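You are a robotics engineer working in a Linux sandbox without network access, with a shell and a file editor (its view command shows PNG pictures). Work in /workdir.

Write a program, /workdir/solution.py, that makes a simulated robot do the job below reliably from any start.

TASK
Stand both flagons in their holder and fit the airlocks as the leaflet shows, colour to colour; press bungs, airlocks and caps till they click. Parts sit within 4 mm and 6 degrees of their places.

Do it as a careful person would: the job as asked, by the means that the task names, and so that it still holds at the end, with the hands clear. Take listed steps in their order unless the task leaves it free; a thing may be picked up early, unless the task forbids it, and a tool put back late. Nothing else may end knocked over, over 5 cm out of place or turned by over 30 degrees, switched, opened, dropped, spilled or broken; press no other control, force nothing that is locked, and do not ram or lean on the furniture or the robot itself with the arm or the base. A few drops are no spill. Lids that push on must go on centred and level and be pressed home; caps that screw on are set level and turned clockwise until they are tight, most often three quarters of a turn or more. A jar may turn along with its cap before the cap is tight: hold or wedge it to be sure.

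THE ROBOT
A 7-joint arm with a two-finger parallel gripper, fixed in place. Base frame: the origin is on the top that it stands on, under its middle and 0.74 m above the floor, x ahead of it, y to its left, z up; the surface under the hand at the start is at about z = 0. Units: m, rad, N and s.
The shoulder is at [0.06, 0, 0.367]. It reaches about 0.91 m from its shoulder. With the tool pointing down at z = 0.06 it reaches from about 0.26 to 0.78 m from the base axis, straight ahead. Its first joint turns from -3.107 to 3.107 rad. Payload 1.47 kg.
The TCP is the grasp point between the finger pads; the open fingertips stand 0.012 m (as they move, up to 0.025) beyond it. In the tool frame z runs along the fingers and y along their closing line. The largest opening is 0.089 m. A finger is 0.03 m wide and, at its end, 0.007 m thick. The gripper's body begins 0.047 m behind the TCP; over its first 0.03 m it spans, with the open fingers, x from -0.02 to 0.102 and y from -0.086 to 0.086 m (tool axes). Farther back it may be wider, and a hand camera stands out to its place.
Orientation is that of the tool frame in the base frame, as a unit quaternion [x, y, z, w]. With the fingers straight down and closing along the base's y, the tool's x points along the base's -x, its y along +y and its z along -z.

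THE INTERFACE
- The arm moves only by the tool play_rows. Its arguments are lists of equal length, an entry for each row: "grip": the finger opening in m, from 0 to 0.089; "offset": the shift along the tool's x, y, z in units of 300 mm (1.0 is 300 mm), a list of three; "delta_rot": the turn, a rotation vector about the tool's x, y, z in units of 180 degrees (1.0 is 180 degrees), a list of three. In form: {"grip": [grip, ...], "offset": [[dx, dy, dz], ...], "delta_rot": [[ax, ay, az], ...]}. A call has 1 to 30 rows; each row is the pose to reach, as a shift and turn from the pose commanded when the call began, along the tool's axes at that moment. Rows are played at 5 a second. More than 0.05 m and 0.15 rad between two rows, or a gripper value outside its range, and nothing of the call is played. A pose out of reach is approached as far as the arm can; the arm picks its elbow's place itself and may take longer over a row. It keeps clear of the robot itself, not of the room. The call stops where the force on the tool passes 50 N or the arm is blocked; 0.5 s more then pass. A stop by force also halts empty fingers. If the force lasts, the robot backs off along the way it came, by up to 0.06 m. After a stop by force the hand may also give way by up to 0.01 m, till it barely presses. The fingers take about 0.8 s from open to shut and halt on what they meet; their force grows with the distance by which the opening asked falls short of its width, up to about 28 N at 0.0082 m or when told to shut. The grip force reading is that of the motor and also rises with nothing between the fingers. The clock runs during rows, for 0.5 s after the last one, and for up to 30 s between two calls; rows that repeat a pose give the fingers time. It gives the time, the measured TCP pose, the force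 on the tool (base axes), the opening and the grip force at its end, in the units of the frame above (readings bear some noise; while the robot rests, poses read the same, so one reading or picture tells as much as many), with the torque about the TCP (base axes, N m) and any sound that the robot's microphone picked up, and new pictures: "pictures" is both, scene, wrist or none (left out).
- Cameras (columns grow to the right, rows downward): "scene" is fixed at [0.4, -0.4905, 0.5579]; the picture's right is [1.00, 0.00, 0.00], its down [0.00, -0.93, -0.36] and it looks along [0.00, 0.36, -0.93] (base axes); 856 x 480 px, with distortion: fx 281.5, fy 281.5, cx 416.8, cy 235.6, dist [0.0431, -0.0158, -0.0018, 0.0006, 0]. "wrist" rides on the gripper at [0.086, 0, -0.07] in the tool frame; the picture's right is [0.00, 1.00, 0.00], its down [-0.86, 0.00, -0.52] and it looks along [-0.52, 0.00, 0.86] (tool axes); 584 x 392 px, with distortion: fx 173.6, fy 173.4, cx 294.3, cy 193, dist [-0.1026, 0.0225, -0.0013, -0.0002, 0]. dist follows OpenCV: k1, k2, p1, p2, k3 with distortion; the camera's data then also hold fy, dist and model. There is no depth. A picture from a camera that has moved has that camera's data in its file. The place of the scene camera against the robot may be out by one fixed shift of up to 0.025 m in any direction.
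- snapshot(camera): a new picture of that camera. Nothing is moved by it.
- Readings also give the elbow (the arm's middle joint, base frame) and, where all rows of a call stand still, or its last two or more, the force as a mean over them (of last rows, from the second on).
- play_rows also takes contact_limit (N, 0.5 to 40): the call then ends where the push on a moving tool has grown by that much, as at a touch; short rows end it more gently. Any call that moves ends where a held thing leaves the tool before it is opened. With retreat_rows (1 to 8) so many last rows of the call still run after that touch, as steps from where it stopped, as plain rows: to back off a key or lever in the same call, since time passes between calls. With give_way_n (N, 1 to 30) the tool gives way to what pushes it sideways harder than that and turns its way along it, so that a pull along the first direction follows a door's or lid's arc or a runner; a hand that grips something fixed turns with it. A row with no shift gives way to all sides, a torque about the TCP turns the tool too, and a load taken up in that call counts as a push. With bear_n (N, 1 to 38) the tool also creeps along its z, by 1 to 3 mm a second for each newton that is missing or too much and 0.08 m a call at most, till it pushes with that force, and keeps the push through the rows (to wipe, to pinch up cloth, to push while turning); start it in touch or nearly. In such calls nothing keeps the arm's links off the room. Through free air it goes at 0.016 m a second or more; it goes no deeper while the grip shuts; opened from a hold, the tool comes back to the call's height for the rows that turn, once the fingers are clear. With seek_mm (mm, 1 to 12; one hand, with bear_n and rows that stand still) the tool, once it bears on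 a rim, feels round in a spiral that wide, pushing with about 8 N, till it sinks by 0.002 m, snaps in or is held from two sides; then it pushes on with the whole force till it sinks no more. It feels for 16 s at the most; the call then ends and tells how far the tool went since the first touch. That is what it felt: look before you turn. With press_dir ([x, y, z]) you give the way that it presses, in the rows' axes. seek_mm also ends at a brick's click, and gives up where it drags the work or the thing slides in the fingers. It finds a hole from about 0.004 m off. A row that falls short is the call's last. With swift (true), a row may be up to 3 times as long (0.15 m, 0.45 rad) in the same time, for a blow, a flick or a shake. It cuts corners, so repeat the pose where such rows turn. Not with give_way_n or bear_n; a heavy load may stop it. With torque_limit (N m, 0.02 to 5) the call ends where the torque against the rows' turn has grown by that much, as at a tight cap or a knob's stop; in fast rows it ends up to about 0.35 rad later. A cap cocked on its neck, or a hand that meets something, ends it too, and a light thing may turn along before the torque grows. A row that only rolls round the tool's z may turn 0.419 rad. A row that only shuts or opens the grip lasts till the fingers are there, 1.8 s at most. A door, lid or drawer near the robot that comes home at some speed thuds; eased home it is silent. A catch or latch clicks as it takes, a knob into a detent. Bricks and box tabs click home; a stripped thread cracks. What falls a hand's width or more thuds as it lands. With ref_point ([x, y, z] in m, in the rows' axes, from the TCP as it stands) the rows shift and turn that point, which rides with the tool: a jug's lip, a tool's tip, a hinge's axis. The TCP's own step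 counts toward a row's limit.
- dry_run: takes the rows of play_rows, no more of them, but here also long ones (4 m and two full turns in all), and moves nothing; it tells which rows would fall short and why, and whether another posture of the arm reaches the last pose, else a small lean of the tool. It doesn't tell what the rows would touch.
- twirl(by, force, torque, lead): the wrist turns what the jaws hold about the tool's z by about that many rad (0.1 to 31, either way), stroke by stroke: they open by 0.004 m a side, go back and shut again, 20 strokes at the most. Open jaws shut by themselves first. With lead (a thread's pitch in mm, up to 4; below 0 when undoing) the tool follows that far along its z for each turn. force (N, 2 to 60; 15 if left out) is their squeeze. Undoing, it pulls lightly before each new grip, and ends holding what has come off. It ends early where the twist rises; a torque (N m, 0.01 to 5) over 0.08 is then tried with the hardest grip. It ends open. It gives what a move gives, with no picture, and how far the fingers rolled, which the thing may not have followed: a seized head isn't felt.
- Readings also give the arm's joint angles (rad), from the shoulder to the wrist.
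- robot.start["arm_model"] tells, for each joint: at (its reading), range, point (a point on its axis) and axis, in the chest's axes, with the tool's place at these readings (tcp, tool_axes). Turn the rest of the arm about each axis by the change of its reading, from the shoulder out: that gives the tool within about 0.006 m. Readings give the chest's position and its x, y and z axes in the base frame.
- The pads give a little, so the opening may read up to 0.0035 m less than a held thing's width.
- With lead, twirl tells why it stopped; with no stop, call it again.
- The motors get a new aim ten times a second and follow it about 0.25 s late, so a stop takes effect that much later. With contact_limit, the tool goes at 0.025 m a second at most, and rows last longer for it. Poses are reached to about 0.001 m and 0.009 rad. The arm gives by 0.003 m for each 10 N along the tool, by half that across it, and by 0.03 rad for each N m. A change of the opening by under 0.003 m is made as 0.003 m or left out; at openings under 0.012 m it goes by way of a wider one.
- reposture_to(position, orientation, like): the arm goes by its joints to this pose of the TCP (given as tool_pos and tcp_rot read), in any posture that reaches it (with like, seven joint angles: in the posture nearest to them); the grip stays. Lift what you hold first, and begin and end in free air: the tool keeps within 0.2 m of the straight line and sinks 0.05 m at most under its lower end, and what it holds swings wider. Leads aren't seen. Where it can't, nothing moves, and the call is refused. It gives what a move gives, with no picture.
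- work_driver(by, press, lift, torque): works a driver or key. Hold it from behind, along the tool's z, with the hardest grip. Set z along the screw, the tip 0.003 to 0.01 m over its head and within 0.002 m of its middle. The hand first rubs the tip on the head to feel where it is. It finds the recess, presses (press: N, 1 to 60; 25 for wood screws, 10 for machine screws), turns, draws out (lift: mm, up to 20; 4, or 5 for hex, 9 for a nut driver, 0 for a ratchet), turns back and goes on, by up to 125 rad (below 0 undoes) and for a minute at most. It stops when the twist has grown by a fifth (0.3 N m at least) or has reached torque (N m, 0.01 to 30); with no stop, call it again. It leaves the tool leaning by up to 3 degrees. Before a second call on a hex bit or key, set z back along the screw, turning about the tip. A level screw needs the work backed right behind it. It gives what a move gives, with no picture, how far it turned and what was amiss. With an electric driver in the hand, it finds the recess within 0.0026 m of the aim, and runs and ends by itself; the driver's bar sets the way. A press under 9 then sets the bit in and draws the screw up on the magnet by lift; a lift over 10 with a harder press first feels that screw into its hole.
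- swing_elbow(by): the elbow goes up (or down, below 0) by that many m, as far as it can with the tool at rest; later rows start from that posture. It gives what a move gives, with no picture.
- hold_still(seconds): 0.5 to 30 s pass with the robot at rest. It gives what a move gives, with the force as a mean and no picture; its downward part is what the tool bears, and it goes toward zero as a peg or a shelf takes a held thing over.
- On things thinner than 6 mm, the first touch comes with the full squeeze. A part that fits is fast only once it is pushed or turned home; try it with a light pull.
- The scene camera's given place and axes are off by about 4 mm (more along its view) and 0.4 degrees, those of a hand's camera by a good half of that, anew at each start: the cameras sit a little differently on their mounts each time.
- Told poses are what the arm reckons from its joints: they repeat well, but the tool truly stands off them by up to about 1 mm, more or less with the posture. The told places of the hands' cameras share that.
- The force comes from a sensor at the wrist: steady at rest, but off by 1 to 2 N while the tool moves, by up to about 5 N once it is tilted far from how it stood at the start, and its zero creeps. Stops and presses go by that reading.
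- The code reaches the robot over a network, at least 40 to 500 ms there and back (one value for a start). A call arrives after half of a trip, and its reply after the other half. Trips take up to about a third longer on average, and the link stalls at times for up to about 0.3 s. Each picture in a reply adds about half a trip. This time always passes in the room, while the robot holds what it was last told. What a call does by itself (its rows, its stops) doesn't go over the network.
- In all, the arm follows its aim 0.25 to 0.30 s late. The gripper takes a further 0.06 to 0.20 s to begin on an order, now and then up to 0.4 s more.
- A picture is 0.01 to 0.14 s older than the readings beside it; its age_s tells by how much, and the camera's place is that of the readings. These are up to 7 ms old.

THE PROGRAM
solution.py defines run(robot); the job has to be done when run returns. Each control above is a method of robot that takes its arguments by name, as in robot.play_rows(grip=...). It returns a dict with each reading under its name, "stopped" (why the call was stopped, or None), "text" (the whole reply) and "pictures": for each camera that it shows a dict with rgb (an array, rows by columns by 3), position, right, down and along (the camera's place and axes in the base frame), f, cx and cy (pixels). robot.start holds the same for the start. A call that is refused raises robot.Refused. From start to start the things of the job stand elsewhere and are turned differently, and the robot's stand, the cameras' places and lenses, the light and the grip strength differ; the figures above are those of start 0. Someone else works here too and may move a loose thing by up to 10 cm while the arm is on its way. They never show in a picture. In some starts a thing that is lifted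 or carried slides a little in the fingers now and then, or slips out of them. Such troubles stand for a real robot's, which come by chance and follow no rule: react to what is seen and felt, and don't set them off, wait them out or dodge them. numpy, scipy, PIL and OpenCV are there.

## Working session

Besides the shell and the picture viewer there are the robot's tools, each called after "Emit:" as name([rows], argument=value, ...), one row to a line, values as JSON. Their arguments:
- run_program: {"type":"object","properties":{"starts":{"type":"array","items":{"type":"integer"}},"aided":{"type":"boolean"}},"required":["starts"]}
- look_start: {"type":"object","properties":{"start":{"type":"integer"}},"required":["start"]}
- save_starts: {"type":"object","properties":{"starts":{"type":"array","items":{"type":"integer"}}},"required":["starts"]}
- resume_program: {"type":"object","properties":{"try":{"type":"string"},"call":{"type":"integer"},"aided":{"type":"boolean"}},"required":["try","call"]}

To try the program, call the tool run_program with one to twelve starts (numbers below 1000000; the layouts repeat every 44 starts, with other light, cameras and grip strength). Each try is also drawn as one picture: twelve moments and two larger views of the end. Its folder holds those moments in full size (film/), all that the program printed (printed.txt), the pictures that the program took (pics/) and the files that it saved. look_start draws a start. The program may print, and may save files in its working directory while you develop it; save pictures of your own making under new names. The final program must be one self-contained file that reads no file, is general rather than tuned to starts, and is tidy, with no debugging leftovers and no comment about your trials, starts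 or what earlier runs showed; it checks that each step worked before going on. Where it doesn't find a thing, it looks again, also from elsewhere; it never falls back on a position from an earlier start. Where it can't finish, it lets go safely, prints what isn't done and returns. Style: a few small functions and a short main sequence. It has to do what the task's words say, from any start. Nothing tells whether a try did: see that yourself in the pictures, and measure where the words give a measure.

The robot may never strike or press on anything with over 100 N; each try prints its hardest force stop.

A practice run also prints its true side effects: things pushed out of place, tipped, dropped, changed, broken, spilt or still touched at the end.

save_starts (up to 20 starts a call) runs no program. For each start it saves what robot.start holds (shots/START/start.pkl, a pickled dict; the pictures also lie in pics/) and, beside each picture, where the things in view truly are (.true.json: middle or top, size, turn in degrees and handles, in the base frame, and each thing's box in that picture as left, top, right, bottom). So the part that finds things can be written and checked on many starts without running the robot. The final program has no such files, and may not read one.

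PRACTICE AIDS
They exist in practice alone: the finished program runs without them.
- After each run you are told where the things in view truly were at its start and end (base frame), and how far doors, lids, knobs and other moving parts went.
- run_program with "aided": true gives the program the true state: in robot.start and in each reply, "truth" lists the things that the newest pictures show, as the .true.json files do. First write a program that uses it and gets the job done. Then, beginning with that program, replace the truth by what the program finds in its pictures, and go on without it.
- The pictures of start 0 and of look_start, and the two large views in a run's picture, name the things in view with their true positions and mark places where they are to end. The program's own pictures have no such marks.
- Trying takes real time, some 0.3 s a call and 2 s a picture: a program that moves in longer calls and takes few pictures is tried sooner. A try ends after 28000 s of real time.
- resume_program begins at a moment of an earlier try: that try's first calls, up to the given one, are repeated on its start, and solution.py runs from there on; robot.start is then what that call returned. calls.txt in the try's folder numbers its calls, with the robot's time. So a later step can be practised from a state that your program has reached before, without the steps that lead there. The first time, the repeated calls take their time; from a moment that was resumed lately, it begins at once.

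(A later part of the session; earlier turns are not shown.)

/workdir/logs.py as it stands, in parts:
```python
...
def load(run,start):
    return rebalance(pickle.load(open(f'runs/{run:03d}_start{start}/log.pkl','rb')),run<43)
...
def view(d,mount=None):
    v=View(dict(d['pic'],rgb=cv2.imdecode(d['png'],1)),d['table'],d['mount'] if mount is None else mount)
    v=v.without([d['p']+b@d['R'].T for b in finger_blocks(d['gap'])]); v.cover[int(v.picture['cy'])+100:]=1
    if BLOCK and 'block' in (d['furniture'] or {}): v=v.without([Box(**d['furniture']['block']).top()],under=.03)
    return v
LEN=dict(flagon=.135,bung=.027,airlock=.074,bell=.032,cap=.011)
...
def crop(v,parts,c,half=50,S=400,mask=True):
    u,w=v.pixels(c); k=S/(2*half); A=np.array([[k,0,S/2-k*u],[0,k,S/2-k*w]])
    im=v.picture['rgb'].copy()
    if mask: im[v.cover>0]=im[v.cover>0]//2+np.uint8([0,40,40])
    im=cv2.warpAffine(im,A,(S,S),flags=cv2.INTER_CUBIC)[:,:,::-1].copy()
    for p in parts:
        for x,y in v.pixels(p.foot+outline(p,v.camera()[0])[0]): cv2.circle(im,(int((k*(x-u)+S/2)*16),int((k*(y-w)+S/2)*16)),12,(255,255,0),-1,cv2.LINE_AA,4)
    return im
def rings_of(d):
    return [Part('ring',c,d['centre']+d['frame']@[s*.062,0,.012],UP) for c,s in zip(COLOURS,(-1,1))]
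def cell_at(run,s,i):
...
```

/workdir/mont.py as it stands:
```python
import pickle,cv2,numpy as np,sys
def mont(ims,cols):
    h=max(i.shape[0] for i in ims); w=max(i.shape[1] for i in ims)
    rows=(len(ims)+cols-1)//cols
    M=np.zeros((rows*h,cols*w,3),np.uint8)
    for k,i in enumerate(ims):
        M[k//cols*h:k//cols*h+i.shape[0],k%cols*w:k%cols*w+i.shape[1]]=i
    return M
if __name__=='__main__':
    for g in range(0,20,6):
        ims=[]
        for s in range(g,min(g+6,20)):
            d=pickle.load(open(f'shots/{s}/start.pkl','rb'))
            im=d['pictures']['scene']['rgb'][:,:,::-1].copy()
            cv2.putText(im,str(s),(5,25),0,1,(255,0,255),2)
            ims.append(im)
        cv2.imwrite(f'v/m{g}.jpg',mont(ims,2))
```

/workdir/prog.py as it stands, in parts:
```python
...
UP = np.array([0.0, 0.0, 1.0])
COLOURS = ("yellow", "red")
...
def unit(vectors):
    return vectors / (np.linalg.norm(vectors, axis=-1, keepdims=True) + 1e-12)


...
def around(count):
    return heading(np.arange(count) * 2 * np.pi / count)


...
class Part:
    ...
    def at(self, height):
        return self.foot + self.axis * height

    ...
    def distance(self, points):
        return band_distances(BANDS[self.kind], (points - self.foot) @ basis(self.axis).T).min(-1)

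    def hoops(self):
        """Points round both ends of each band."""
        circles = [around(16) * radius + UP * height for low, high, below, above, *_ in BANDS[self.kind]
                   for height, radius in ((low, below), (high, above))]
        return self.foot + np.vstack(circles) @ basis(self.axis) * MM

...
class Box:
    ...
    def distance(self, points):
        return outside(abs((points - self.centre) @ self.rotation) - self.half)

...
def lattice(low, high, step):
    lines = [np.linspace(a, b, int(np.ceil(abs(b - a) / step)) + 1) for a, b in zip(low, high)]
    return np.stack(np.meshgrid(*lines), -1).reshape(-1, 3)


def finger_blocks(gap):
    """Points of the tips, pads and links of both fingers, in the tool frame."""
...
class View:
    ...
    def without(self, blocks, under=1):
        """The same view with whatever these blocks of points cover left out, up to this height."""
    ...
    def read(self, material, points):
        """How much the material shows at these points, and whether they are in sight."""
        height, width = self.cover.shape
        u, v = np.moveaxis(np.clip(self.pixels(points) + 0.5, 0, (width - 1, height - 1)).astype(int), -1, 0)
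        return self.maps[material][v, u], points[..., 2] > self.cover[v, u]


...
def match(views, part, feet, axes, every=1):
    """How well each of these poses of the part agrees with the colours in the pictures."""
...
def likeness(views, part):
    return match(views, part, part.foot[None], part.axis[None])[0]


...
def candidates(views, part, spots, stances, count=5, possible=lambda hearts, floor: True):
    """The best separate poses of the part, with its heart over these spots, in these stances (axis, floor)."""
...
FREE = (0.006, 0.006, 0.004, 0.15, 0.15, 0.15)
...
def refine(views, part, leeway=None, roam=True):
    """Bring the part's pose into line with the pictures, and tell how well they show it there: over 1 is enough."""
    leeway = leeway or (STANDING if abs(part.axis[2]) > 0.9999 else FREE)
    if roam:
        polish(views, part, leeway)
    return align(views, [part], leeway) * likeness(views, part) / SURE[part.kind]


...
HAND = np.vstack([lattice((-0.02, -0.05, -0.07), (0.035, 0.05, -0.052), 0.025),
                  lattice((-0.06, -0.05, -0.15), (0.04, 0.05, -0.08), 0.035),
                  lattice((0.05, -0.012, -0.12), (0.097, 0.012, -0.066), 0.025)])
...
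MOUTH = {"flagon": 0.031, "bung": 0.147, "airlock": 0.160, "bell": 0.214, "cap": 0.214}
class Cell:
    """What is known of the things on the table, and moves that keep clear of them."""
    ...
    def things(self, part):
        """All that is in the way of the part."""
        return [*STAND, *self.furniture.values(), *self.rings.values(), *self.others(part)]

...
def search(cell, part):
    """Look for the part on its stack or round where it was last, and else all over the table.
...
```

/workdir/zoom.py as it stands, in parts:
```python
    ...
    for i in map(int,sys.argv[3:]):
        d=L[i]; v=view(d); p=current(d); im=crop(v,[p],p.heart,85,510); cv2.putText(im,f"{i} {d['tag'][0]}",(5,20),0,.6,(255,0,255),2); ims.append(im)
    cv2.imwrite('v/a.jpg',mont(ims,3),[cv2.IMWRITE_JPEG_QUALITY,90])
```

```bash
cd /workdir; cat > t29.py <<'E'
from logs import *
import sys
run,s=int(sys.argv[1]),int(sys.argv[2]); L=load(run,s); ims=[]; col=sys.argv[3]
for i in map(int,sys.argv[4:]):
    d=L[i]; v=view(d); a=[Part(**p) for p in d['parts'] if p['kind']=='airlock' and p['colour']==col][0]
    im=crop(v,[],a.top,40,380); cv2.putText(im,f"{i} {d['tag'][0]}",(5,20),0,.6,(255,0,255),2); ims.append(im)
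cv2.imwrite('v/a.jpg',mont(ims,4),[cv2.IMWRITE_JPEG_QUALITY,90])
E
python3 t29.py 45 545915 yellow 44 45 46 47 48 49 50 51; grep -A8 "red airlock" runs/045_start405566/trace.txt | grep -B3 -A1 "touch\|contact\|stopped" | cut -c1-230 | head -40
```

```text
LOOK 43 close_in pick
refine red airlock n1 5.0 foot [ 494.6 -361.3   17.2] tilt 89.5 err [-0.2  0.6  0.5] truetilt 90
refine red airlock n1 5.0 foot [ 494.5 -361.3   17.2] tilt 89.5 err [-0.2  0.6  0.5] truetilt 90
  222 shift close_in p [ 548.3 -300.6   37.3] F [-0.2  0.   2.2] gap 55.8 stopped in row 7: the force on the tool changed by as much as was asked; the commanded pose now lies on the row's line, as far along as the tool got
!! pick the fingers met something by the red airlock
--
LOOK 48 close_in pick
refine red airlock n1 5.0 foot [ 494.4 -361.3   16.9] tilt 89.3 err [-0.3  0.6  0.3] truetilt 90
refine red airlock n1 4.9 foot [ 494.4 -361.3   17. ] tilt 89.4 err [-0.3  0.6  0.4] truetilt 90
  242 shift close_in p [ 549.6 -299.7   37.2] F [-0.9  0.7  2.2] gap 55.8 stopped in row 8: the force on the tool changed by as much as was asked; the commanded pose now lies on the row's line, as far along as the tool got
!! pick the fingers met something by the red airlock
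--
LOOK 53 close_in pick
refine red airlock n1 5.1 foot [ 494.8 -361.1   17.2] tilt 88.8 err [0.  0.8 1. ] truetilt 90
refine red airlock n1 5.1 foot [ 494.7 -361.1   17.2] tilt 88.8 err [0.  0.8 1. ] truetilt 90
  262 shift close_in p [ 548.8 -300.2   37.7] F [-0.6  0.8  2. ] gap 55.8 stopped in row 8: the force on the tool changed by as much as was asked; the commanded pose now lies on the row's line, as far along as the tool got
!! pick the fingers met something by the red airlock
--
LOOK 63 close_in pick
refine red airlock n1 5.0 foot [ 494.6 -361.    16.2] tilt 88.5 err [-0.1  0.9  0.2] truetilt 90
refine red airlock n1 5.0 foot [ 494.5 -361.    16.3] tilt 88.6 err [-0.1  0.9  0.2] truetilt 90
  305 shift close_in p [ 549.2 -300.2   37. ] F [-0.6  0.   2.8] gap 55.8 stopped in row 7: the force on the tool changed by as much as was asked; the commanded pose now lies on the row's line, as far along as the tool got
!! pick the fingers met something by the red airlock
--
align red airlock 0.43 [ 321.7 -240.6  140. ]
sight_mouth [ 321.7 -240.6  140. ] err [-0.3 -0.6  0. ] truetilt 0
  391 shift bring p [ 320.5 -242.8  269.6] F [-0.1  0.  -0.6] gap 20.7 
  392 shift let_in p [ 319.9 -242.7  242.6] F [-0.1 -0.1 -0.1] gap 20.7 stopped in row 30: the force on the tool changed by as much as was asked; the commanded pose now lies on the row's line, as far along as the tool got
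  393 stay grip p [ 319.9 -242.7  242.5] F [ 0.  -0.4 -0.6] gap 25.2 
--
align red airlock 0.61 [ 321.2 -240.1  140. ]
sight_mouth [ 321.2 -240.1  140. ] err [-0.8 -0.1  0. ] truetilt 0
  445 shift bring p [ 321.3 -240.2  243. ] F [ 0.  -0.4 -0.8] gap 40.8 
  446 shift let_in p [ 321.3 -240.4  238.2] F [0.3 0.  0.2] gap 40.8 stopped in row 13: the force on the tool changed by as much as was asked; the commanded pose now lies on the row's line, as far along as the tool got
  447 stay let_in p [ 321.8 -240.6  232.4] F [-0.6  1.4  4.2] gap 40.8 
```

View /workdir/v/a.jpg

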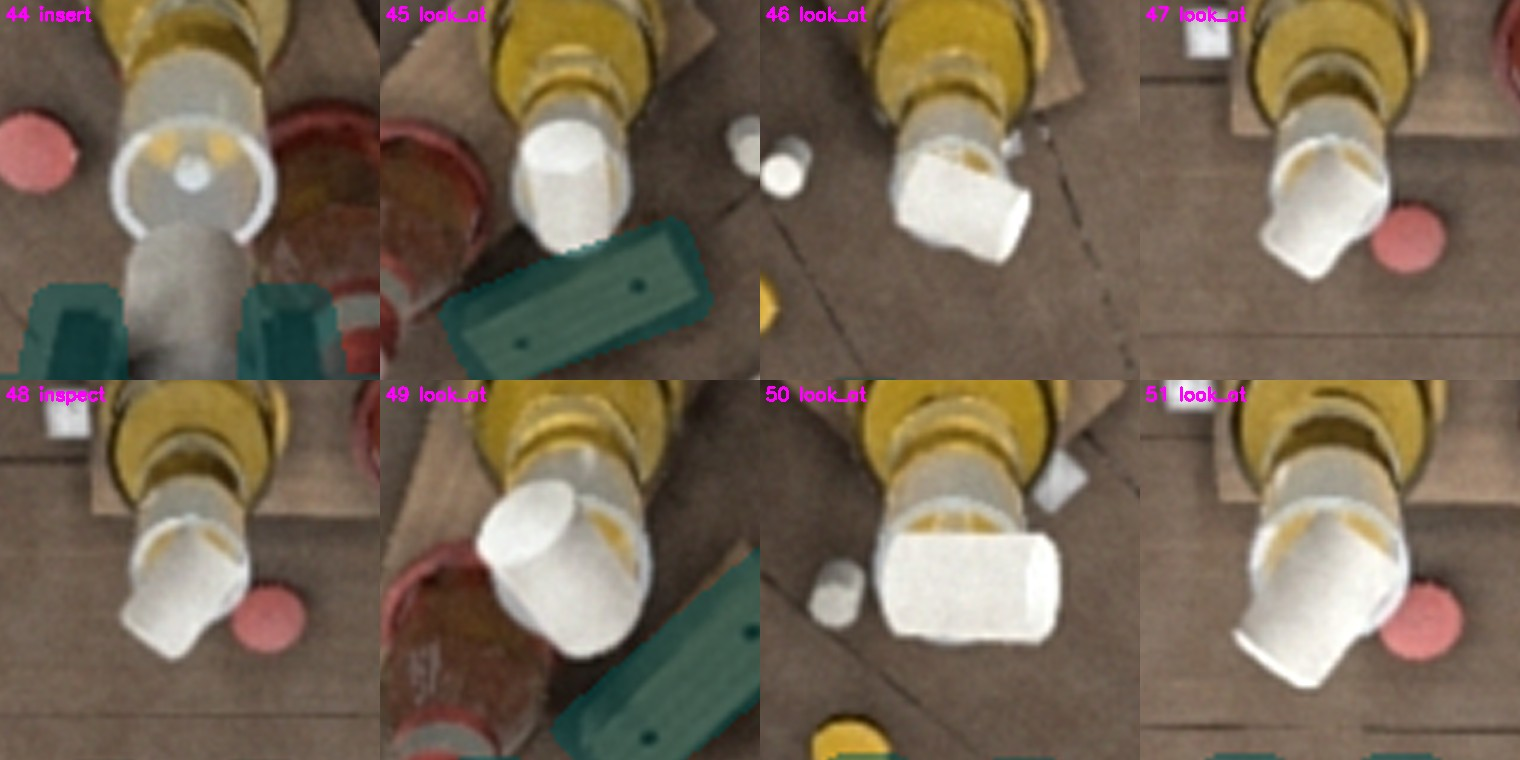

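```bash
cd /workdir; grep "choose_grip red airlock" runs/045_start405566/trace.txt | uniq -c; grep "choose_grip red airlock" runs/045_start572898/trace.txt | uniq -c;  grep -B4 -A2 "pick red airlock ok" runs/045_start405566/trace.txt runs/045_start572898/trace.txt -h | cut -c1-150; cat > t30.py <<'E'
from logs import *
cell,L=cell_at(45,405566,43); d=L[43]; R=d['R']
cap=[p for p in cell.parts if p.kind=='cap' and p.colour=='yellow'][0]; print(cap.foot,[x['centre'] for x in d['truth'] if 'yellow airlock cap' in x['name']])
for p in ([.5483,-.3006,.0373],[.5483,-.3006,.033],[.5483,-.3006,.030]):
    print(p,[round(cap.distance(p+b@R.T).min()*1e3,1) for b in finger_blocks(.0558)], [round((p+b@R.T)[:,2].min()*1e3,1) for b in finger_blocks(.0558)], (p+HAND@R.T)[:,2].min())
    for t in cell.things(None):
        m=t.distance(p+np.vstack([HAND,*finger_blocks(.0558)])@R.T).min()
        if m<.03: print('   ',t if isinstance(t,Part) else type(t),round(m*1e3,1))
print(R)
E
python3 t30.py
```

```text
      1 choose_grip red airlock lean 45 flip -1 low 0.054 play 0.022 cost 10.6
      3 choose_grip red airlock lean 45 flip -1 low 0.054 play 0.022 cost 11.3
      1 choose_grip red airlock lean 45 flip -1 low 0.054 play 0.022 cost 10.7
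      1 choose_grip red airlock lean 45 flip 1 low 0.054 play 0.022 cost 11.0
      1 choose_grip red airlock lean 45 flip -1 low 0.054 play 0.022 cost 10.7
      1 choose_grip red airlock lean 45 flip -1 low 0.054 play 0.022 cost 11.3
      1 choose_grip red airlock lean 45 flip -1 low 0.054 play 0.022 cost 12.0
      1 choose_grip red airlock lean 60 flip 1 low 0.054 play 0.022 cost 10.5
      1 choose_grip red airlock lean 60 flip -1 low 0.054 play 0.022 cost 10.5
      1 choose_grip red airlock lean 45 flip -1 low 0.054 play 0.022 cost 10.7
      2 choose_grip red airlock lean 45 flip -1 low 0.054 play 0.022 cost 11.5
      2 choose_grip red airlock lean 75 flip -1 low 0.054 play 0.022 cost 10.2
refine red airlock n1 4.7 foot [ 494.1 -361.4   16.2] tilt 87.7 err [-0.4  0.3  0.6] truetilt 90
  324 shift close_in p [ 548.6 -304.6   34. ] F [-0.3  0.4 -0.2] gap 55.8 
  325 stay grip p [ 548.4 -304.6   33.8] F [-0.4  0.6  0.2] gap 33.7 
  326 shift pick p [ 555.9 -310.9   82.3] F [-0.3  0.3 -0.3] gap 33.7 
pick red airlock ok
  327 reposture travel p [ 539.3 -300.   240.2] F [-0.4  0.4 -0.6] gap 33.7  [-0.33, 0.67, -0.08, 1.36, -0.37, 1.46, 1.94]
  328 reposture travel p [ 485.9 -271.8  382.3] F [ 0.2  0.  -0.3] gap 33.7  [-0.29, 0.36, -0.1, 1.44, -0.37, 1.68, 1.87]
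--
refine red airlock n1 3.8 foot [ 493.6 -360.6   15.6] tilt 87.5 err [-1.   1.1  0.3] truetilt 90
  223 shift close_in p [ 544.4 -306.9   32.1] F [1.  0.1 0.9] gap 55.7 
  224 stay grip p [ 544.4 -306.9   32. ] F [1.3 0.2 1.1] gap 33.7 
  225 shift pick p [ 552.8 -313.2   81.2] F [ 0.8  0.5 -0.1] gap 33.7 
pick red airlock ok
  226 reposture travel p [ 536.4 -304.2  238.5] F [1.1 0.4 0.5] gap 33.7  [-0.44, 0.6, -0.07, 1.44, -0.15, 1.34, 1.8]
  227 reposture travel p [ 483.9 -274.1  382.8] F [1.1 0.7 0.2] gap 33.7  [-0.41, 0.3, -0.09, 1.48, -0.15, 1.61, 1.77]
[ 0.502 -0.279  0.   ] [[0.503, -0.279, 0.006]]
[0.5483, -0.3006, 0.0373] [np.float64(0.3), np.float64(56.5), np.float64(13.3), np.float64(60.6), np.float64(37.8), np.float64(73.8)] [np.float64(11.3), np.float64(11.4), np.float64(24.1), np.float64(24.2), np.float64(41.2), np.float64(41.3)] 0.052093389503692994
    red airlock 10.3
    yellow cap 0.3
[0.5483, -0.3006, 0.033] [np.float64(1.0), np.float64(56.1), np.float64(9.1), np.float64(59.8), np.float64(34.5), np.float64(72.2)] [np.float64(7.0), np.float64(7.1), np.float64(19.8), np.float64(19.9), np.float64(36.9), np.float64(37.0)] 0.047793389503692996
    red airlock 10.5
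    yellow cap 1.0
[0.5483, -0.3006, 0.03] [np.float64(-0.2), np.float64(56.0), np.float64(6.2), np.float64(59.1), np.float64(32.3), np.float64(71.2)] [np.float64(4.0), np.float64(4.1), np.float64(16.8), np.float64(16.9), np.float64(33.9), np.float64(34.0)] 0.04479338950369299
    red airlock 10.3
    yellow cap -0.2
[[-0.467 -0.755 -0.459]
 [-0.537  0.655 -0.531]
 [ 0.702 -0.001 -0.712]]
```

```bash
cd /workdir; cat > t31.py <<'E'
import glob,re,collections
S=collections.defaultdict(lambda:[0,0,0]); 
for f in sorted(glob.glob('runs/0[34]*/trace.txt')):
    if int(f[5:8])<30: continue
    last={}; T=open(f).read().splitlines()
    for i,l in enumerate(T):
        m=re.match(r'choose_grip (\w+) (\w+) lean (\d+) flip (\S+) low (\S+) play (\S+) cost (\S+)',l)
        if m: last[m[2]]=m
        m=re.match(r'pick \w+ (\w+) ok|!! pick the fingers (did not close on|met something by) the \w+ (\w+)',l)
        if m:
            k=m[1] or m[3]; g=last[k]; ref=[x for x in T[max(0,i-8):i] if x.startswith('refine')]
            tilt=float(re.search(r'tilt (\S+)',ref[-1])[1]) if ref else -1
            key=(k,'lies' if 35<tilt<145 else 'stands',int(g[3]),g[5]); S[key][0 if m[1] else 1 if 'close' in m[2] else 2]+=1
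            if m[2] and 'close' in m[2]: print(f[5:22],key,'cost',g[7],*[x[:150] for x in ref[-1:]+T[i-3:i-1]],sep='\n    ')
for k in sorted(S): print(k,S[k])
E
python3 t31.py
```

```text
040_start580228/t
    ('bell', 'stands', 15, '0.024')
    cost
    1.2
    refine red bell n1 3.2 foot [ 376.1 -686.4    0. ] tilt 0.0 err [-1.9  0.6  0. ] truetilt 0
      270 shift close_in p [ 375.3 -684.3   51.7] F [ 1.1 -0.2 -0.2] gap 43.7 
      271 stay grip p [ 375.7 -686.2   57.4] F [0.3 0.8 5.6] gap 0.0 
040_start946323/t
    ('cap', 'stands', 45, '0.002')
    cost
    3.5
    refine yellow cap n1 1.9 foot [322.5 717.9  -0. ] tilt 0.0 err [-0.5 -0.1 -0.5] truetilt 0
      330 shift close_in p [325.7 712.3  29.6] F [1.7 0.3 0.8] gap 63.3 
      331 stay grip p [325.7 712.3  29.7] F [1.9 0.3 0.8] gap 0.0 
('airlock', 'lies', 0, '0.037') [12, 0, 0]
('airlock', 'lies', 45, '0.04') [3, 0, 0]
('airlock', 'lies', 45, '0.054') [1, 0, 7]
('airlock', 'lies', 60, '0.002') [3, 0, 0]
('airlock', 'lies', 60, '0.04') [97, 0, 0]
('airlock', 'lies', 60, '0.054') [14, 0, 0]
('airlock', 'lies', 75, '0.04') [17, 0, 0]
('airlock', 'lies', 75, '0.054') [1, 0, 0]
('airlock', 'lies', 90, '-0.004') [27, 0, 3]
('airlock', 'lies', 90, '0.025') [6, 0, 0]
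('airlock', 'lies', 90, '0.04') [27, 0, 0]
('airlock', 'stands', 15, '0.04') [4, 0, 0]
('airlock', 'stands', 52, '0.04') [12, 0, 0]
('bell', 'lies', 75, '0.004200000000000002') [1, 0, 0]
('bell', 'lies', 75, '0.024') [3, 0, 0]
('bell', 'lies', 90, '0.024') [1, 0, 0]
('bell', 'stands', 0, '0.024') [81, 0, 0]
('bell', 'stands', 15, '0.024') [44, 1, 0]
('bell', 'stands', 30, '0.024') [12, 0, 0]
('bell', 'stands', 45, '0.024') [9, 0, 0]
('bung', 'lies', 45, '0.016') [1, 0, 0]
('bung', 'stands', 0, '0.016') [100, 0, 0]
('bung', 'stands', 15, '0.016') [34, 0, 0]
('bung', 'stands', 30, '0.016') [13, 0, 0]
('bung', 'stands', 45, '0.016') [3, 0, 0]
('bung', 'stands', 60, '0.016') [1, 0, 0]
('cap', 'lies', 60, '0.002') [1, 0, 0]
('cap', 'lies', 75, '0.002') [2, 0, 0]
('cap', 'stands', 0, '0.002') [85, 0, 0]
('cap', 'stands', 15, '0.002') [50, 0, 0]
('cap', 'stands', 30, '0.002') [9, 0, 0]
('cap', 'stands', 45, '0.002') [1, 1, 0]
('cap', 'stands', 52, '0.002') [3, 0, 0]
('flagon', 'lies', 60, '0.035') [1, 0, 0]
('flagon', 'lies', 90, '0.035') [1, 0, 0]
('flagon', 'stands', 0, '0.108') [99, 0, 0]
('flagon', 'stands', 15, '0.108') [40, 0, 0]
('flagon', 'stands', 30, '0.108') [18, 0, 0]
('flagon', 'stands', 45, '0.108') [2, 0, 0]
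```

```bash
cd /workdir; cat > t32.py <<'E'
import glob,re,collections
n=0
for f in sorted(glob.glob('runs/0[234]*/trace.txt')):
    if int(f[5:8])<27: continue
    n+=1; T=open(f).read().splitlines(); k=None; g={}
    for i,l in enumerate(T):
        m=re.match(r'choose_grip (\w+) (\w+) lean (\d+) flip (\S+) low (\S+)',l)
        if m: g[m[2]]=(m[3],m[5])
        m=re.match(r'pick \w+ (\w+) ok',l)
        if m: k=m[1]; j=i
        if 'left the tool' in l:
            kk=[x for x in T[i:i+3] if 'did not come up' in x]
            print(f[5:22],kk[0].split()[4] if kk else k,g.get(k),l.split()[1:3],'' if kk else i-j)
        m=re.match(r'sight_load \[(.*?)\].*err \[(.*?)\]',l)
        if m and k:
            z=float(m[1].split()[2]); nominal=dict(flagon=66,bung=182,airlock=195,bell=249,cap=249)[k]
            if z<nominal-4.5: print('      slide',f[5:22],k,round(nominal-z,1),m[2])
print(n)
E
python3 t32.py; grep -l "left the tool" runs/038*/printed.txt runs/044*/printed.txt
```

```text
027_start15/trace bung ('0', '0.016') ['shift', 'press'] 32
027_start2/trace. bung ('15', '0.016') ['shift', 'press'] 30
027_start2/trace. airlock ('60', '0.04') ['shift', 'press'] 33
027_start2/trace. cap ('0', '0.002') ['shift', 'press'] 27
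027_start22/trace bung ('0', '0.108') ['shift', 'pick'] 
027_start22/trace bung ('0', '0.108') ['pick', 'the'] 
027_start22/trace bung ('0', '0.108') ['fit', 'the'] 
027_start22/trace bung ('0', '0.016') ['shift', 'press'] 30
027_start22/trace airlock ('75', '0.054') ['shift', 'press'] 32
027_start23/trace flagon ('30', '0.108') ['reposture', 'travel'] 1
027_start23/trace flagon ('30', '0.108') ['insert', 'the'] 2
027_start23/trace flagon ('30', '0.108') ['fit', 'the'] 3
027_start23/trace flagon ('0', '0.108') ['reposture', 'travel'] 19
027_start23/trace flagon ('0', '0.108') ['pick', 'the'] 20
027_start23/trace flagon ('0', '0.108') ['fit', 'the'] 21
027_start23/trace airlock ('60', '0.04') ['shift', 'press'] 33
027_start23/trace cap ('0', '0.002') ['shift', 'press'] 28
027_start25/trace airlock ('60', '0.04') ['reposture', 'travel'] 13
027_start25/trace airlock ('60', '0.04') ['put_down', 'the'] 14
027_start25/trace airlock ('60', '0.04') ['fit', 'the'] 15
027_start27/trace cap ('0', '0.002') ['shift', 'press'] 27
027_start42/trace flagon ('15', '0.108') ['shift', 'pick'] 
027_start42/trace flagon ('15', '0.108') ['pick', 'the'] 
027_start42/trace flagon ('15', '0.108') ['fit', 'the'] 
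027_start42/trace bung ('30', '0.016') ['shift', 'press'] 26
027_start42/trace airlock ('60', '0.04') ['shift', 'press'] 32
027_start9/trace. airlock ('60', '0.054') ['shift', 'press'] 33
028_start15/trace bung ('0', '0.016') ['shift', 'press'] 32
028_start17/trace flagon ('75', '0.04') ['shift', 'pick'] 
028_start17/trace flagon ('75', '0.04') ['pick', 'the'] 
028_start17/trace flagon ('75', '0.04') ['fit', 'the'] 
028_start17/trace airlock ('60', '0.04') ['shift', 'press'] 35
028_start17/trace cap ('0', '0.002') ['shift', 'press'] 29
028_start20/trace bung ('15', '0.016') ['shift', 'press'] 30
028_start20/trace bung ('15', '0.016') ['shift', 'press'] 27
028_start20/trace airlock ('60', '0.04') ['shift', 'press'] 33
028_start20/trace airlock ('60', '0.04') ['shift', 'press'] 72
028_start28/trace airlock ('60', '0.04') ['shift', 'press'] 32
028_start28/trace cap ('0', '0.002') ['shift', 'press'] 30
028_start29/trace airlock ('60', '0.04') ['shift', 'press'] 34
028_start29/trace airlock ('60', '0.04') ['shift', 'press'] 34
028_start29/trace cap ('0', '0.002') ['shift', 'press'] 29
028_start3/trace. bung ('0', '0.016') ['shift', 'press'] 28
028_start30/trace airlock ('60', '0.04') ['shift', 'press'] 35
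028_start41/trace bung ('0', '0.016') ['shift', 'press'] 28
028_start41/trace airlock ('75', '0.04') ['shift', 'press'] 34
028_start42/trace bung ('0', '0.016') ['shift', 'press'] 27
028_start42/trace bell ('45', '0.024') ['stay', 'let_in'] 11
030_start1/trace. cap ('0', '0.002') ['shift', 'press'] 29
030_start10/trace airlock ('60', '0.04') ['reposture', 'travel'] 2
030_start10/trace airlock ('60', '0.04') ['insert', 'the'] 3
030_start10/trace airlock ('60', '0.04') ['fit', 'the'] 4
030_start11/trace airlock ('60', '0.04') ['shift', 'press'] 33
030_start12/trace cap ('0', '0.002') ['shift', 'press'] 33
030_start14/trace bung ('0', '0.016') ['shift', 'press'] 30
030_start14/trace airlock ('0', '0.016') ['shift', 'pick'] 
030_start14/trace airlock ('0', '0.016') ['pick', 'the'] 
030_start14/trace airlock ('0', '0.016') ['fit', 'the'] 
030_start14/trace airlock ('60', '0.054') ['shift', 'press'] 35
030_start16/trace airlock ('60', '0.04') ['shift', 'press'] 33
030_start16/trace airlock ('60', '0.054') ['shift', 'press'] 32
030_start18/trace airlock ('60', '0.054') ['shift', 'press'] 32
030_start21/trace bung ('0', '0.016') ['shift', 'press'] 27
030_start21/trace bung ('15', '0.016') ['shift', 'press'] 29
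030_start21/trace airlock ('60', '0.04') ['shift', 'press'] 31
030_start21/trace airlock ('75', '0.04') ['shift', 'press'] 34
030_start5/trace. bung ('15', '0.016') ['shift', 'press'] 30
030_start5/trace. cap ('30', '0.002') ['shift', 'press'] 31
030_start6/trace. airlock ('60', '0.04') ['shift', 'press'] 35
031_start63/trace bung ('15', '0.016') ['reposture', 'travel'] 1
031_start63/trace bung ('15', '0.016') ['insert', 'the'] 2
031_start63/trace bung ('15', '0.016') ['fit', 'the'] 3
031_start69/trace flagon ('0', '0.108') ['shift', 'pick'] 
031_start69/trace flagon ('0', '0.108') ['pick', 'the'] 
031_start69/trace flagon ('0', '0.108') ['fit', 'the'] 
031_start69/trace bung ('0', '0.016') ['shift', 'press'] 33
031_start69/trace airlock ('60', '0.04') ['shift', 'press'] 37
031_start75/trace bung ('0', '0.016') ['shift', 'press'] 29
031_start75/trace airlock ('75', '0.04') ['shift', 'press'] 34
031_start75/trace airlock ('60', '0.054') ['shift', 'press'] 32
031_start76/trace airlock ('60', '0.04') ['shift', 'press'] 34
031_start76/trace airlock ('75', '0.04') ['shift', 'press'] 31
031_start77/trace airlock ('60', '0.04') ['shift', 'press'] 32
031_start77/trace cap ('0', '0.002') ['shift', 'press'] 30
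031_start78/trace bung ('0', '0.016') ['shift', 'press'] 27
031_start78/trace airlock ('60', '0.04') ['shift', 'press'] 35
031_start78/trace airlock ('60', '0.04') ['shift', 'press'] 31
031_start78/trace cap ('15', '0.002') ['shift', 'press'] 29
031_start81/trace bung ('0', '0.016') ['shift', 'press'] 30
031_start82/trace bung ('0', '0.016') ['shift', 'press'] 30
031_start83/trace bell ('75', '0.04') ['shift', 'pick'] 
031_start83/trace bell ('75', '0.04') ['pick', 'the'] 
031_start83/trace bell ('75', '0.04') ['fit', 'the'] 
037_start101/trac bung ('0', '0.016') ['shift', 'pick'] 
037_start101/trac bung ('0', '0.016') ['pick', 'the'] 
037_start101/trac bung ('0', '0.016') ['fit', 'the'] 
037_start101/trac airlock ('60', '0.04') ['shift', 'press'] 31
037_start101/trac airlock ('60', '0.04') ['shift', 'press'] 66
037_start101/trac airlock ('60', '0.04') ['shift', 'press'] 67
037_start101/trac airlock ('60', '0.04') ['shift', 'press'] 30
037_start111/trac bung ('0', '0.016') ['shift', 'press'] 29
037_start112/trac bung ('0', '0.016') ['shift', 'press'] 27
037_start112/trac airlock ('75', '0.04') ['shift', 'press'] 40
037_start112/trac cap ('15', '0.002') ['shift', 'press'] 30
037_start118/trac flagon ('15', '0.108') ['reposture', 'travel'] 1
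037_start118/trac flagon ('15', '0.108') ['insert', 'the'] 2
037_start118/trac flagon ('15', '0.108') ['fit', 'the'] 3
037_start63/trace airlock ('90', '0.04') ['shift', 'press'] 32
037_start63/trace airlock ('90', '0.04') ['shift', 'press'] 72
037_start63/trace airlock ('60', '0.04') ['shift', 'press'] 30
037_start63/trace cap ('30', '0.002') ['shift', 'press'] 30
037_start88/trace bung ('0', '0.016') ['shift', 'press'] 28
037_start88/trace cap ('0', '0.002') ['shift', 'press'] 30
      slide 037_start95/trace airlock 4.8 -0.6 -1.1 -3.8
037_start95/trace airlock ('60', '0.04') ['shift', 'press'] 32
037_start95/trace cap ('0', '0.002') ['shift', 'press'] 29
      slide 039_start981870/t airlock 7.6 -0.7  0.1 -5.6
039_start981870/t cap ('0', '0.002') ['shift', 'press'] 31
040_start277823/t bung ('0', '0.016') ['shift', 'press'] 29
040_start3298/tra airlock ('60', '0.04') ['reposture', 'travel'] 2
040_start3298/tra airlock ('60', '0.04') ['insert', 'the'] 3
040_start3298/tra airlock ('60', '0.04') ['fit', 'the'] 4
040_start3298/tra airlock ('60', '0.04') ['shift', 'press'] 32
040_start407069/t flagon ('60', '0.04') ['shift', 'pick'] 
040_start407069/t flagon ('60', '0.04') ['pick', 'the'] 
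040_start407069/t flagon ('60', '0.04') ['fit', 'the'] 
040_start407069/t bung ('0', '0.016') ['shift', 'press'] 29
040_start407069/t airlock ('60', '0.04') ['shift', 'press'] 33
040_start407069/t airlock ('60', '0.04') ['shift', 'press'] 35
040_start493748/t bung ('0', '0.016') ['shift', 'press'] 31
040_start493748/t airlock ('60', '0.04') ['shift', 'press'] 31
040_start493748/t airlock ('60', '0.04') ['shift', 'press'] 40
040_start549455/t flagon ('60', '0.035') ['shift', 'put_down'] 31
040_start549455/t airlock ('60', '0.04') ['shift', 'press'] 33
040_start549455/t cap ('0', '0.002') ['shift', 'press'] 28
040_start570182/t airlock ('60', '0.04') ['shift', 'press'] 30
040_start570182/t airlock ('60', '0.04') ['shift', 'press'] 37
040_start580228/t airlock ('60', '0.04') ['shift', 'press'] 34
040_start580228/t airlock ('60', '0.054') ['shift', 'pick'] 
040_start580228/t airlock ('60', '0.054') ['pick', 'the'] 
040_start580228/t airlock ('60', '0.054') ['fit', 'the'] 
040_start580228/t airlock ('60', '0.04') ['shift', 'press'] 34
040_start580228/t bell ('30', '0.024') ['shift', 'bring'] 8
040_start580911/t bung ('0', '0.016') ['shift', 'press'] 30
040_start652225/t airlock ('60', '0.04') ['shift', 'press'] 33
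040_start652225/t cap ('30', '0.002') ['shift', 'press'] 29
040_start914983/t cap ('15', '0.002') ['shift', 'press'] 30
040_start946323/t flagon ('0', '0.108') ['shift', 'pick'] 
040_start946323/t flagon ('0', '0.108') ['pick', 'the'] 
040_start946323/t flagon ('0', '0.108') ['fit', 'the'] 
041_start11/trace airlock ('60', '0.04') ['shift', 'press'] 33
042_start130/trac airlock ('60', '0.04') ['shift', 'press'] 31
042_start231063/t bung ('0', '0.016') ['shift', 'press'] 29
042_start231063/t airlock ('60', '0.04') ['shift', 'press'] 30
042_start231063/t cap ('30', '0.002') ['shift', 'press'] 29
042_start246057/t airlock ('60', '0.04') ['shift', 'press'] 34
042_start286602/t airlock ('60', '0.04') ['shift', 'press'] 34
042_start626994/t bung ('0', '0.016') ['shift', 'press'] 29
042_start626994/t airlock ('60', '0.054') ['shift', 'press'] 35
042_start626994/t bell ('15', '0.024') ['reposture', 'travel'] 3
042_start626994/t bell ('15', '0.024') ['insert', 'the'] 4
042_start626994/t bell ('15', '0.024') ['fit', 'the'] 5
042_start652450/t airlock ('45', '0.054') ['shift', 'press'] 32
042_start65638/tr flagon ('0', '0.108') ['reposture', 'travel'] 1
042_start65638/tr flagon ('0', '0.108') ['insert', 'the'] 2
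042_start65638/tr flagon ('0', '0.108') ['fit', 'the'] 3
042_start65638/tr bung ('0', '0.016') ['shift', 'press'] 29
042_start65638/tr cap ('0', '0.002') ['reposture', 'travel'] 2
042_start65638/tr cap ('0', '0.002') ['insert', 'the'] 3
042_start65638/tr cap ('0', '0.002') ['fit', 'the'] 4
042_start659085/t flagon None ['shift', 'pick'] 
042_start659085/t flagon None ['pick', 'the'] 
042_start659085/t flagon None ['fit', 'the'] 
042_start659085/t airlock ('60', '0.054') ['shift', 'press'] 34
042_start879523/t bung ('0', '0.016') ['shift', 'press'] 29
042_start879523/t bung ('30', '0.016') ['shift', 'press'] 30
042_start879523/t airlock ('60', '0.04') ['shift', 'press'] 33
042_start92461/tr flagon ('45', '0.108') ['shift', 'pick'] 
042_start92461/tr flagon ('45', '0.108') ['pick', 'the'] 
042_start92461/tr flagon ('45', '0.108') ['fit', 'the'] 
042_start92461/tr bell ('15', '0.024') ['reposture', 'travel'] 1
042_start92461/tr bell ('15', '0.024') ['insert', 'the'] 2
042_start92461/tr bell ('15', '0.024') ['fit', 'the'] 3
042_start92461/tr bell ('15', '0.024') ['shift', 'let_go'] 4
042_start92461/tr bell ('0', '0.024') ['reposture', 'travel'] 3
042_start92461/tr bell ('0', '0.024') ['insert', 'the'] 4
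042_start92461/tr bell ('0', '0.024') ['fit', 'the'] 5
042_start935687/t airlock ('60', '0.04') ['shift', 'press'] 32
043_start130088/t airlock ('60', '0.054') ['shift', 'press'] 37
043_start130088/t airlock ('60', '0.04') ['shift', 'press'] 31
043_start223478/t airlock ('60', '0.04') ['reposture', 'travel'] 1
043_start223478/t airlock ('60', '0.04') ['insert', 'the'] 2
043_start223478/t airlock ('60', '0.04') ['fit', 'the'] 3
      slide 043_start276425/t flagon 4.9 -0.7 -0.2  0.6
043_start312524/t airlock ('60', '0.04') ['shift', 'press'] 35
043_start3298/tra airlock ('60', '0.04') ['shift', 'press'] 32
043_start402873/t airlock ('60', '0.054') ['shift', 'press'] 31
043_start6797/tra airlock ('60', '0.04') ['shift', 'put_down'] 15
      slide 043_start6797/tra flagon 4.7  1.2 -0.2  0.8
043_start6797/tra airlock ('60', '0.04') ['shift', 'press'] 33
043_start92461/tr bung ('15', '0.016') ['shift', 'press'] 31
      slide 043_start946323/t cap 4.7 -1.1  0.6 -4.2
043_start946323/t cap ('45', '0.002') ['shift', 'press'] 30
045_start112904/t cap ('0', '0.002') ['reposture', 'travel'] 3
045_start112904/t cap ('0', '0.002') ['insert', 'the'] 4
045_start112904/t cap ('0', '0.002') ['fit', 'the'] 5
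045_start545915/t bung ('30', '0.016') ['shift', 'press'] 29
045_start545915/t airlock ('15', '0.04') ['shift', 'press'] 29
045_start545915/t bell ('0', '0.024') ['shift', 'bring'] 8
045_start572898/t bung ('0', '0.016') ['shift', 'press'] 28
045_start572898/t airlock ('60', '0.04') ['shift', 'press'] 34
045_start572898/t bell ('15', '0.024') ['reposture', 'travel'] 3
045_start572898/t bell ('15', '0.024') ['insert', 'the'] 4
045_start572898/t bell ('15', '0.024') ['fit', 'the'] 5
105
runs/038_start681466/printed.txt
runs/038_start981870/printed.txt
runs/044_start112904/printed.txt
```

```bash
cd /workdir; cat t8.py; for r in 25 27 43; do echo == $r; python3 t8.py $r 2>&1 | cut -c1-200 | head -30; done
```

```text
from logs import *
import sys
for run in map(int,sys.argv[1:]):
  for s in starts(run):
    L=load(run,s); tr=open(f'runs/{run:03d}_start{s}/trace.txt').read()
    for k in (0,1):
        o=[]
        for i,d in enumerate(L):
            if d['centre'] is None: continue
            c=rings_of(d)[k].foot; t=[x for x in d['truth'] or [] if np.linalg.norm((x['centre']-c)[:2])<.01]
            b=[x for x in t if 'bell' in x['name'] and x['centre'][2]<.2]; a=[x for x in t if x['name'].endswith('flagon')]
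            if b and a:
                m='%.1f/%d'%(np.linalg.norm(np.subtract(b[0]['centre'],a[0]['centre'])[:2])*1e3,b[0]['tilt'])
                if not o or o[-1].split(':')[1]!=m: o.append(f"{d['tag'][0][:4]}{len(d['done'])}{d['tag'][1][:2]}:{m}")
        if o: print(run,s,k,*o)
== 25
25 0 0 insp6fi:3.0/1 insp8fi:3.0/2 clos9pi:3.0/1 inse9fi:3.0/4 insp9pr:3.2/1 insp9fi:2.0/5
25 0 1 insp7fi:1.4/0 insp9pr:1.0/0
25 7 0 insp6fi:1.0/0 insp8fi:0.0/0
25 7 1 insp7fi:2.2/0 insp9pr:2.0/0 insp9fi:3.2/0
25 13 0 insp6fi:1.0/0
25 13 1 insp7fi:2.2/1 clos8pi:2.2/4 inse8fi:2.8/4 insp8pr:2.2/1 insp8fi:2.2/3 clos9pi:2.2/2 clos9pi:2.2/1 look9lo:2.2/2 look9lo:2.2/1 look9lo:2.2/0 look9lo:2.2/1 look9lo:2.2/0 look9lo:2.2/2 clos9pi:2.
== 27
27 2 0 insp6fi:3.6/0 insp8pr:3.2/0
27 2 1 insp7fi:2.8/0
27 9 0 insp6fi:1.0/0
27 9 1 insp7fi:1.4/0 insp9fi:1.0/0
27 22 0 insp6fi:1.4/0 insp8fi:2.8/4 clos9pi:3.6/0
27 22 1 insp7fi:1.4/0 insp9pr:1.0/0
27 23 0 insp6fi:1.4/0
27 23 1 insp7fi:1.4/0
27 24 0 insp6fi:1.0/0 insp8fi:2.0/0
27 24 1 insp7fi:1.4/0 insp9fi:1.0/0
27 27 0 insp6fi:3.2/0
27 27 1 insp7fi:1.0/0
== 43
43 130 0 insp6fi:1.0/0 insp8fi:3.0/0
43 130 1 insp7fi:1.0/0 insp9fi:2.2/0
43 3298 0 insp6fi:1.4/0
43 3298 1 insp7fi:1.0/0
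43 6797 0 insp6fi:1.4/0 insp8fi:2.8/0
43 6797 1 insp7fi:0.0/0
43 92461 0 insp6fi:0.0/0
43 92461 1 insp7fi:1.0/0 insp9pr:0.0/0
43 130088 0 insp6fi:1.0/0 insp8pr:0.0/0 insp8fi:1.0/0
43 130088 1 insp7fi:1.0/0
43 162320 0 insp6fi:1.4/0
43 162320 1 insp7fi:3.2/1 clos8pi:2.8/4 clos8pi:2.8/3 inse8fi:3.2/1 insp9pr:2.2/2 insp9fi:3.2/0
43 263117 0 insp6fi:0.0/0
43 263117 1 insp7fi:1.0/0
43 276425 0 insp6fi:3.0/0 insp8fi:4.1/0
43 276425 1 insp7fi:1.4/0
43 312524 0 insp6fi:0.0/0
43 312524 1 insp7fi:1.4/0 insp9fi:2.2/0
43 402873 0 insp6fi:0.0/0
43 402873 1 insp7fi:1.0/0
43 946323 0 insp6fi:0.0/0
43 946323 1 insp7fi:1.0/0 insp9fi:3.2/2
```

```bash
cd /workdir
cat > t33.py <<'E'
from logs import *
import sys
def across(views,part,seat):
    spots = seat.foot + lattice((-0.009, -0.009, 0), (0.009, 0.009, 0), 0.003)
    ways = [(unit(side + UP * slope), MOUTH[part.kind] - 0.006) for side in around(16) for slope in (0, 0.5)]
    out=[]
    for g in candidates(views, part, spots, ways, 1):
        lk=likeness(views,g); out.append((refine(views,g),lk,g))
    return out
for f in sorted(glob.glob('runs/0[34]*/log.pkl')):
    run=int(f[5:8]); s=int(f.split('start')[1].split('/')[0])
    if run<31: continue
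    tr=open(f[:-7]+'trace.txt').read()
    if '!!' not in tr: continue
    L=load(run,s); I=[i for i,d in enumerate(L) if 'find_on_stack' in d['tag']]
    while I:
        G=[I.pop(0)]
        while I and I[0]==G[-1]+1 and len(G)<3: G.append(I.pop(0))
        d=L[G[0]]; P=[Part(**p) for p in d['parts']]; part=P[len(d['done'])]
        if part.kind=='flagon': continue
        cell=Cell.__new__(Cell); cell.rings=dict(zip(COLOURS,rings_of(d))); cell.done=[P[k] for k in d['done']]
        seat=cell.seat(part); V=[view(L[i]) for i in G]
        X=[x for i in G for x in L[i]['truth'] or [] if x['name'].endswith(part.kind) and np.linalg.norm(x['centre']-seat.heart)<.05]
        print(run,s,G[0],part,X and (X[0]['centre'],X[0]['tilt']),[(round(a,2),round(b,2),g.at(LEN[g.kind]/2).round(3),round(np.degrees(np.arccos(g.axis[2])))) for a,b,g in across(V,part,seat)],flush=True)
E
python3 t33.py 2>&1 | sed 's/np.float64//g; s/array//g'
```

```text
37 101 49 yellow airlock ([0.207, -0.472, 0.178], 0) [((0.4), (0.64), ([ 0.189, -0.475,  0.166]), 95)]
37 101 53 yellow airlock ([0.208, -0.472, 0.178], 0) [((0.51), (0.64), ([ 0.211, -0.478,  0.173]), 54)]
37 63 31 yellow airlock ([0.107, -0.522, 0.178], 0) [((0.73), (0.65), ([ 0.098, -0.52 ,  0.177]), 60)]
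40 580228 57 red bell [] [((0.62), (0.7), ([ 0.209, -0.348,  0.227]), 52)]
42 879523 59 red cap [] []
42 92461 85 yellow bell ([0.525, -0.24, 0.196], 0) [((0.68), (0.8), ([ 0.525, -0.237,  0.215]), 89)]
42 92461 105 red bell [] [((0.7), (0.75), ([ 0.397, -0.244,  0.216]), 86)]
42 92461 119 red bell [] [((0.39), (0.64), ([ 0.398, -0.236,  0.216]), 65)]
42 92461 133 red bell [] [((0.64), (0.72), ([ 0.397, -0.244,  0.217]), 95)]
42 92461 164 red bell [] [((0.24), (0.65), ([ 0.393, -0.247,  0.226]), 58)]
42 92461 178 red bell [] [((0.59), (0.71), ([ 0.4  , -0.241,  0.223]), 75)]
43 223478 49 yellow airlock [] []
43 223478 71 yellow airlock [] []
43 223478 85 yellow airlock [] []
43 223478 99 yellow airlock [] []
43 223478 113 yellow airlock [] []
45 545915 45 yellow bell ([0.449, -0.223, 0.222], 71) [((0.53), (0.79), ([ 0.444, -0.226,  0.216]), 85)]
45 545915 49 yellow bell ([0.449, -0.223, 0.222], 71) [((1.54), (0.8), ([ 0.45 , -0.223,  0.224]), 70)]
45 545915 53 yellow bell ([0.449, -0.223, 0.222], 71) [((1.47), (0.84), ([ 0.45 , -0.223,  0.224]), 70)]
45 545915 57 yellow bell ([0.449, -0.223, 0.222], 71) [((1.14), (0.84), ([ 0.45 , -0.223,  0.224]), 66)]
45 545915 61 yellow bell ([0.449, -0.223, 0.222], 71) [((0.41), (0.8), ([ 0.449, -0.221,  0.222]), 75)]
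45 545915 65 yellow bell ([0.449, -0.223, 0.222], 71) [((1.63), (0.86), ([ 0.45 , -0.223,  0.223]), 69)]
45 545915 69 yellow bell ([0.449, -0.223, 0.222], 71) [((0.75), (0.84), ([ 0.449, -0.223,  0.226]), 57)]
```

```bash
cd /workdir; python3 - <<'E'
s=open('t33.py').read()
a=s.index('def across'); b=s.index('for f in sorted')
s=s[:a]+'''def across(views,part,seat):
    base=cell.base(part); M=[v.without([base.hoops()]) for v in views]
    G=[]
    for side,slope in product(around(12),(0.0,0.45)):
        axis=unit(side+UP*slope); G.append(replace(part,axis=axis,foot=seat.foot*(1,1,0)+UP*(MOUTH[part.kind]+.008)+side*.003-axis*part.length/2))
    out=[]
    for V in (views,M):
        H=[replace(g) for g in G]; S=[refine(V,g,FREE,roam=False) for g in H]; g=H[np.argmax(S)]
        out.append((refine(V,g,FREE,roam=False),likeness(M,g),g))
    return out
'''+s[b:]
s=s.replace("if part.kind=='flagon'","if part.kind!='bell'").replace("if run<31","if run<27 or f[5:8] not in ('027','028','040','042','045')")
open('t33.py','w').write(s)
E
time python3 t33.py 2>&1 | sed 's/np.float64//g; s/array//g'
```

```text
40 580228 57 red bell [] [((0.5), (0.26), ([ 0.209, -0.347,  0.222]), 85), ((0.04), (0.36), ([ 0.204, -0.349,  0.222]), 66)]
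42 92461 85 yellow bell ([0.525, -0.24, 0.196], 0) [((0.66), (0.19), ([ 0.522, -0.241,  0.222]), 86), ((0.0), (0.28), ([ 0.522, -0.239,  0.217]), 55)]
42 92461 105 red bell [] [((0.6), (0.28), ([ 0.399, -0.245,  0.214]), 94), ((0.01), (0.16), ([ 0.399, -0.245,  0.222]), 66)]
42 92461 119 red bell [] [((0.49), (0.19), ([ 0.397, -0.241,  0.223]), 92), ((0.01), (0.19), ([ 0.401, -0.245,  0.222]), 66)]
42 92461 133 red bell [] [((0.64), (0.24), ([ 0.399, -0.245,  0.219]), 86), ((0.01), (0.17), ([ 0.403, -0.24 ,  0.222]), 66)]
42 92461 164 red bell [] [((0.51), (0.33), ([ 0.4 , -0.24,  0.22]), 97), ((0.38), (0.56), ([ 0.395, -0.241,  0.222]), 88)]
42 92461 178 red bell [] [((0.63), (0.19), ([ 0.4  , -0.241,  0.223]), 76), ((0.03), (0.2), ([ 0.399, -0.245,  0.222]), 66)]
45 545915 45 yellow bell ([0.449, -0.223, 0.222], 71) [((1.31), (0.93), ([ 0.45 , -0.223,  0.224]), 69), ((2.21), (0.9), ([ 0.449, -0.222,  0.225]), 90)]
45 545915 49 yellow bell ([0.449, -0.223, 0.222], 71) [((1.49), (0.94), ([ 0.45 , -0.223,  0.223]), 71), ((2.2), (0.9), ([ 0.451, -0.223,  0.223]), 70)]
45 545915 53 yellow bell ([0.449, -0.223, 0.222], 71) [((1.47), (0.94), ([ 0.45 , -0.223,  0.224]), 70), ((2.75), (0.88), ([ 0.451, -0.223,  0.223]), 71)]
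45 545915 57 yellow bell ([0.449, -0.223, 0.222], 71) [((1.39), (0.87), ([ 0.449, -0.223,  0.223]), 109), ((2.08), (0.93), ([ 0.45 , -0.222,  0.223]), 66)]
45 545915 61 yellow bell ([0.449, -0.223, 0.222], 71) [((1.11), (0.9), ([ 0.45 , -0.223,  0.223]), 70), ((2.15), (0.88), ([ 0.451, -0.223,  0.224]), 68)]
45 545915 65 yellow bell ([0.449, -0.223, 0.222], 71) [((1.63), (0.96), ([ 0.45 , -0.223,  0.223]), 69), ((2.53), (0.91), ([ 0.45 , -0.222,  0.223]), 73)]
45 545915 69 yellow bell ([0.449, -0.223, 0.222], 71) [((1.86), (0.94), ([ 0.45 , -0.223,  0.223]), 70), ((3.2), (0.95), ([ 0.45 , -0.223,  0.222]), 70)]
real	1m46.728s
user	1m45.663s
sys	0m0.670s
```

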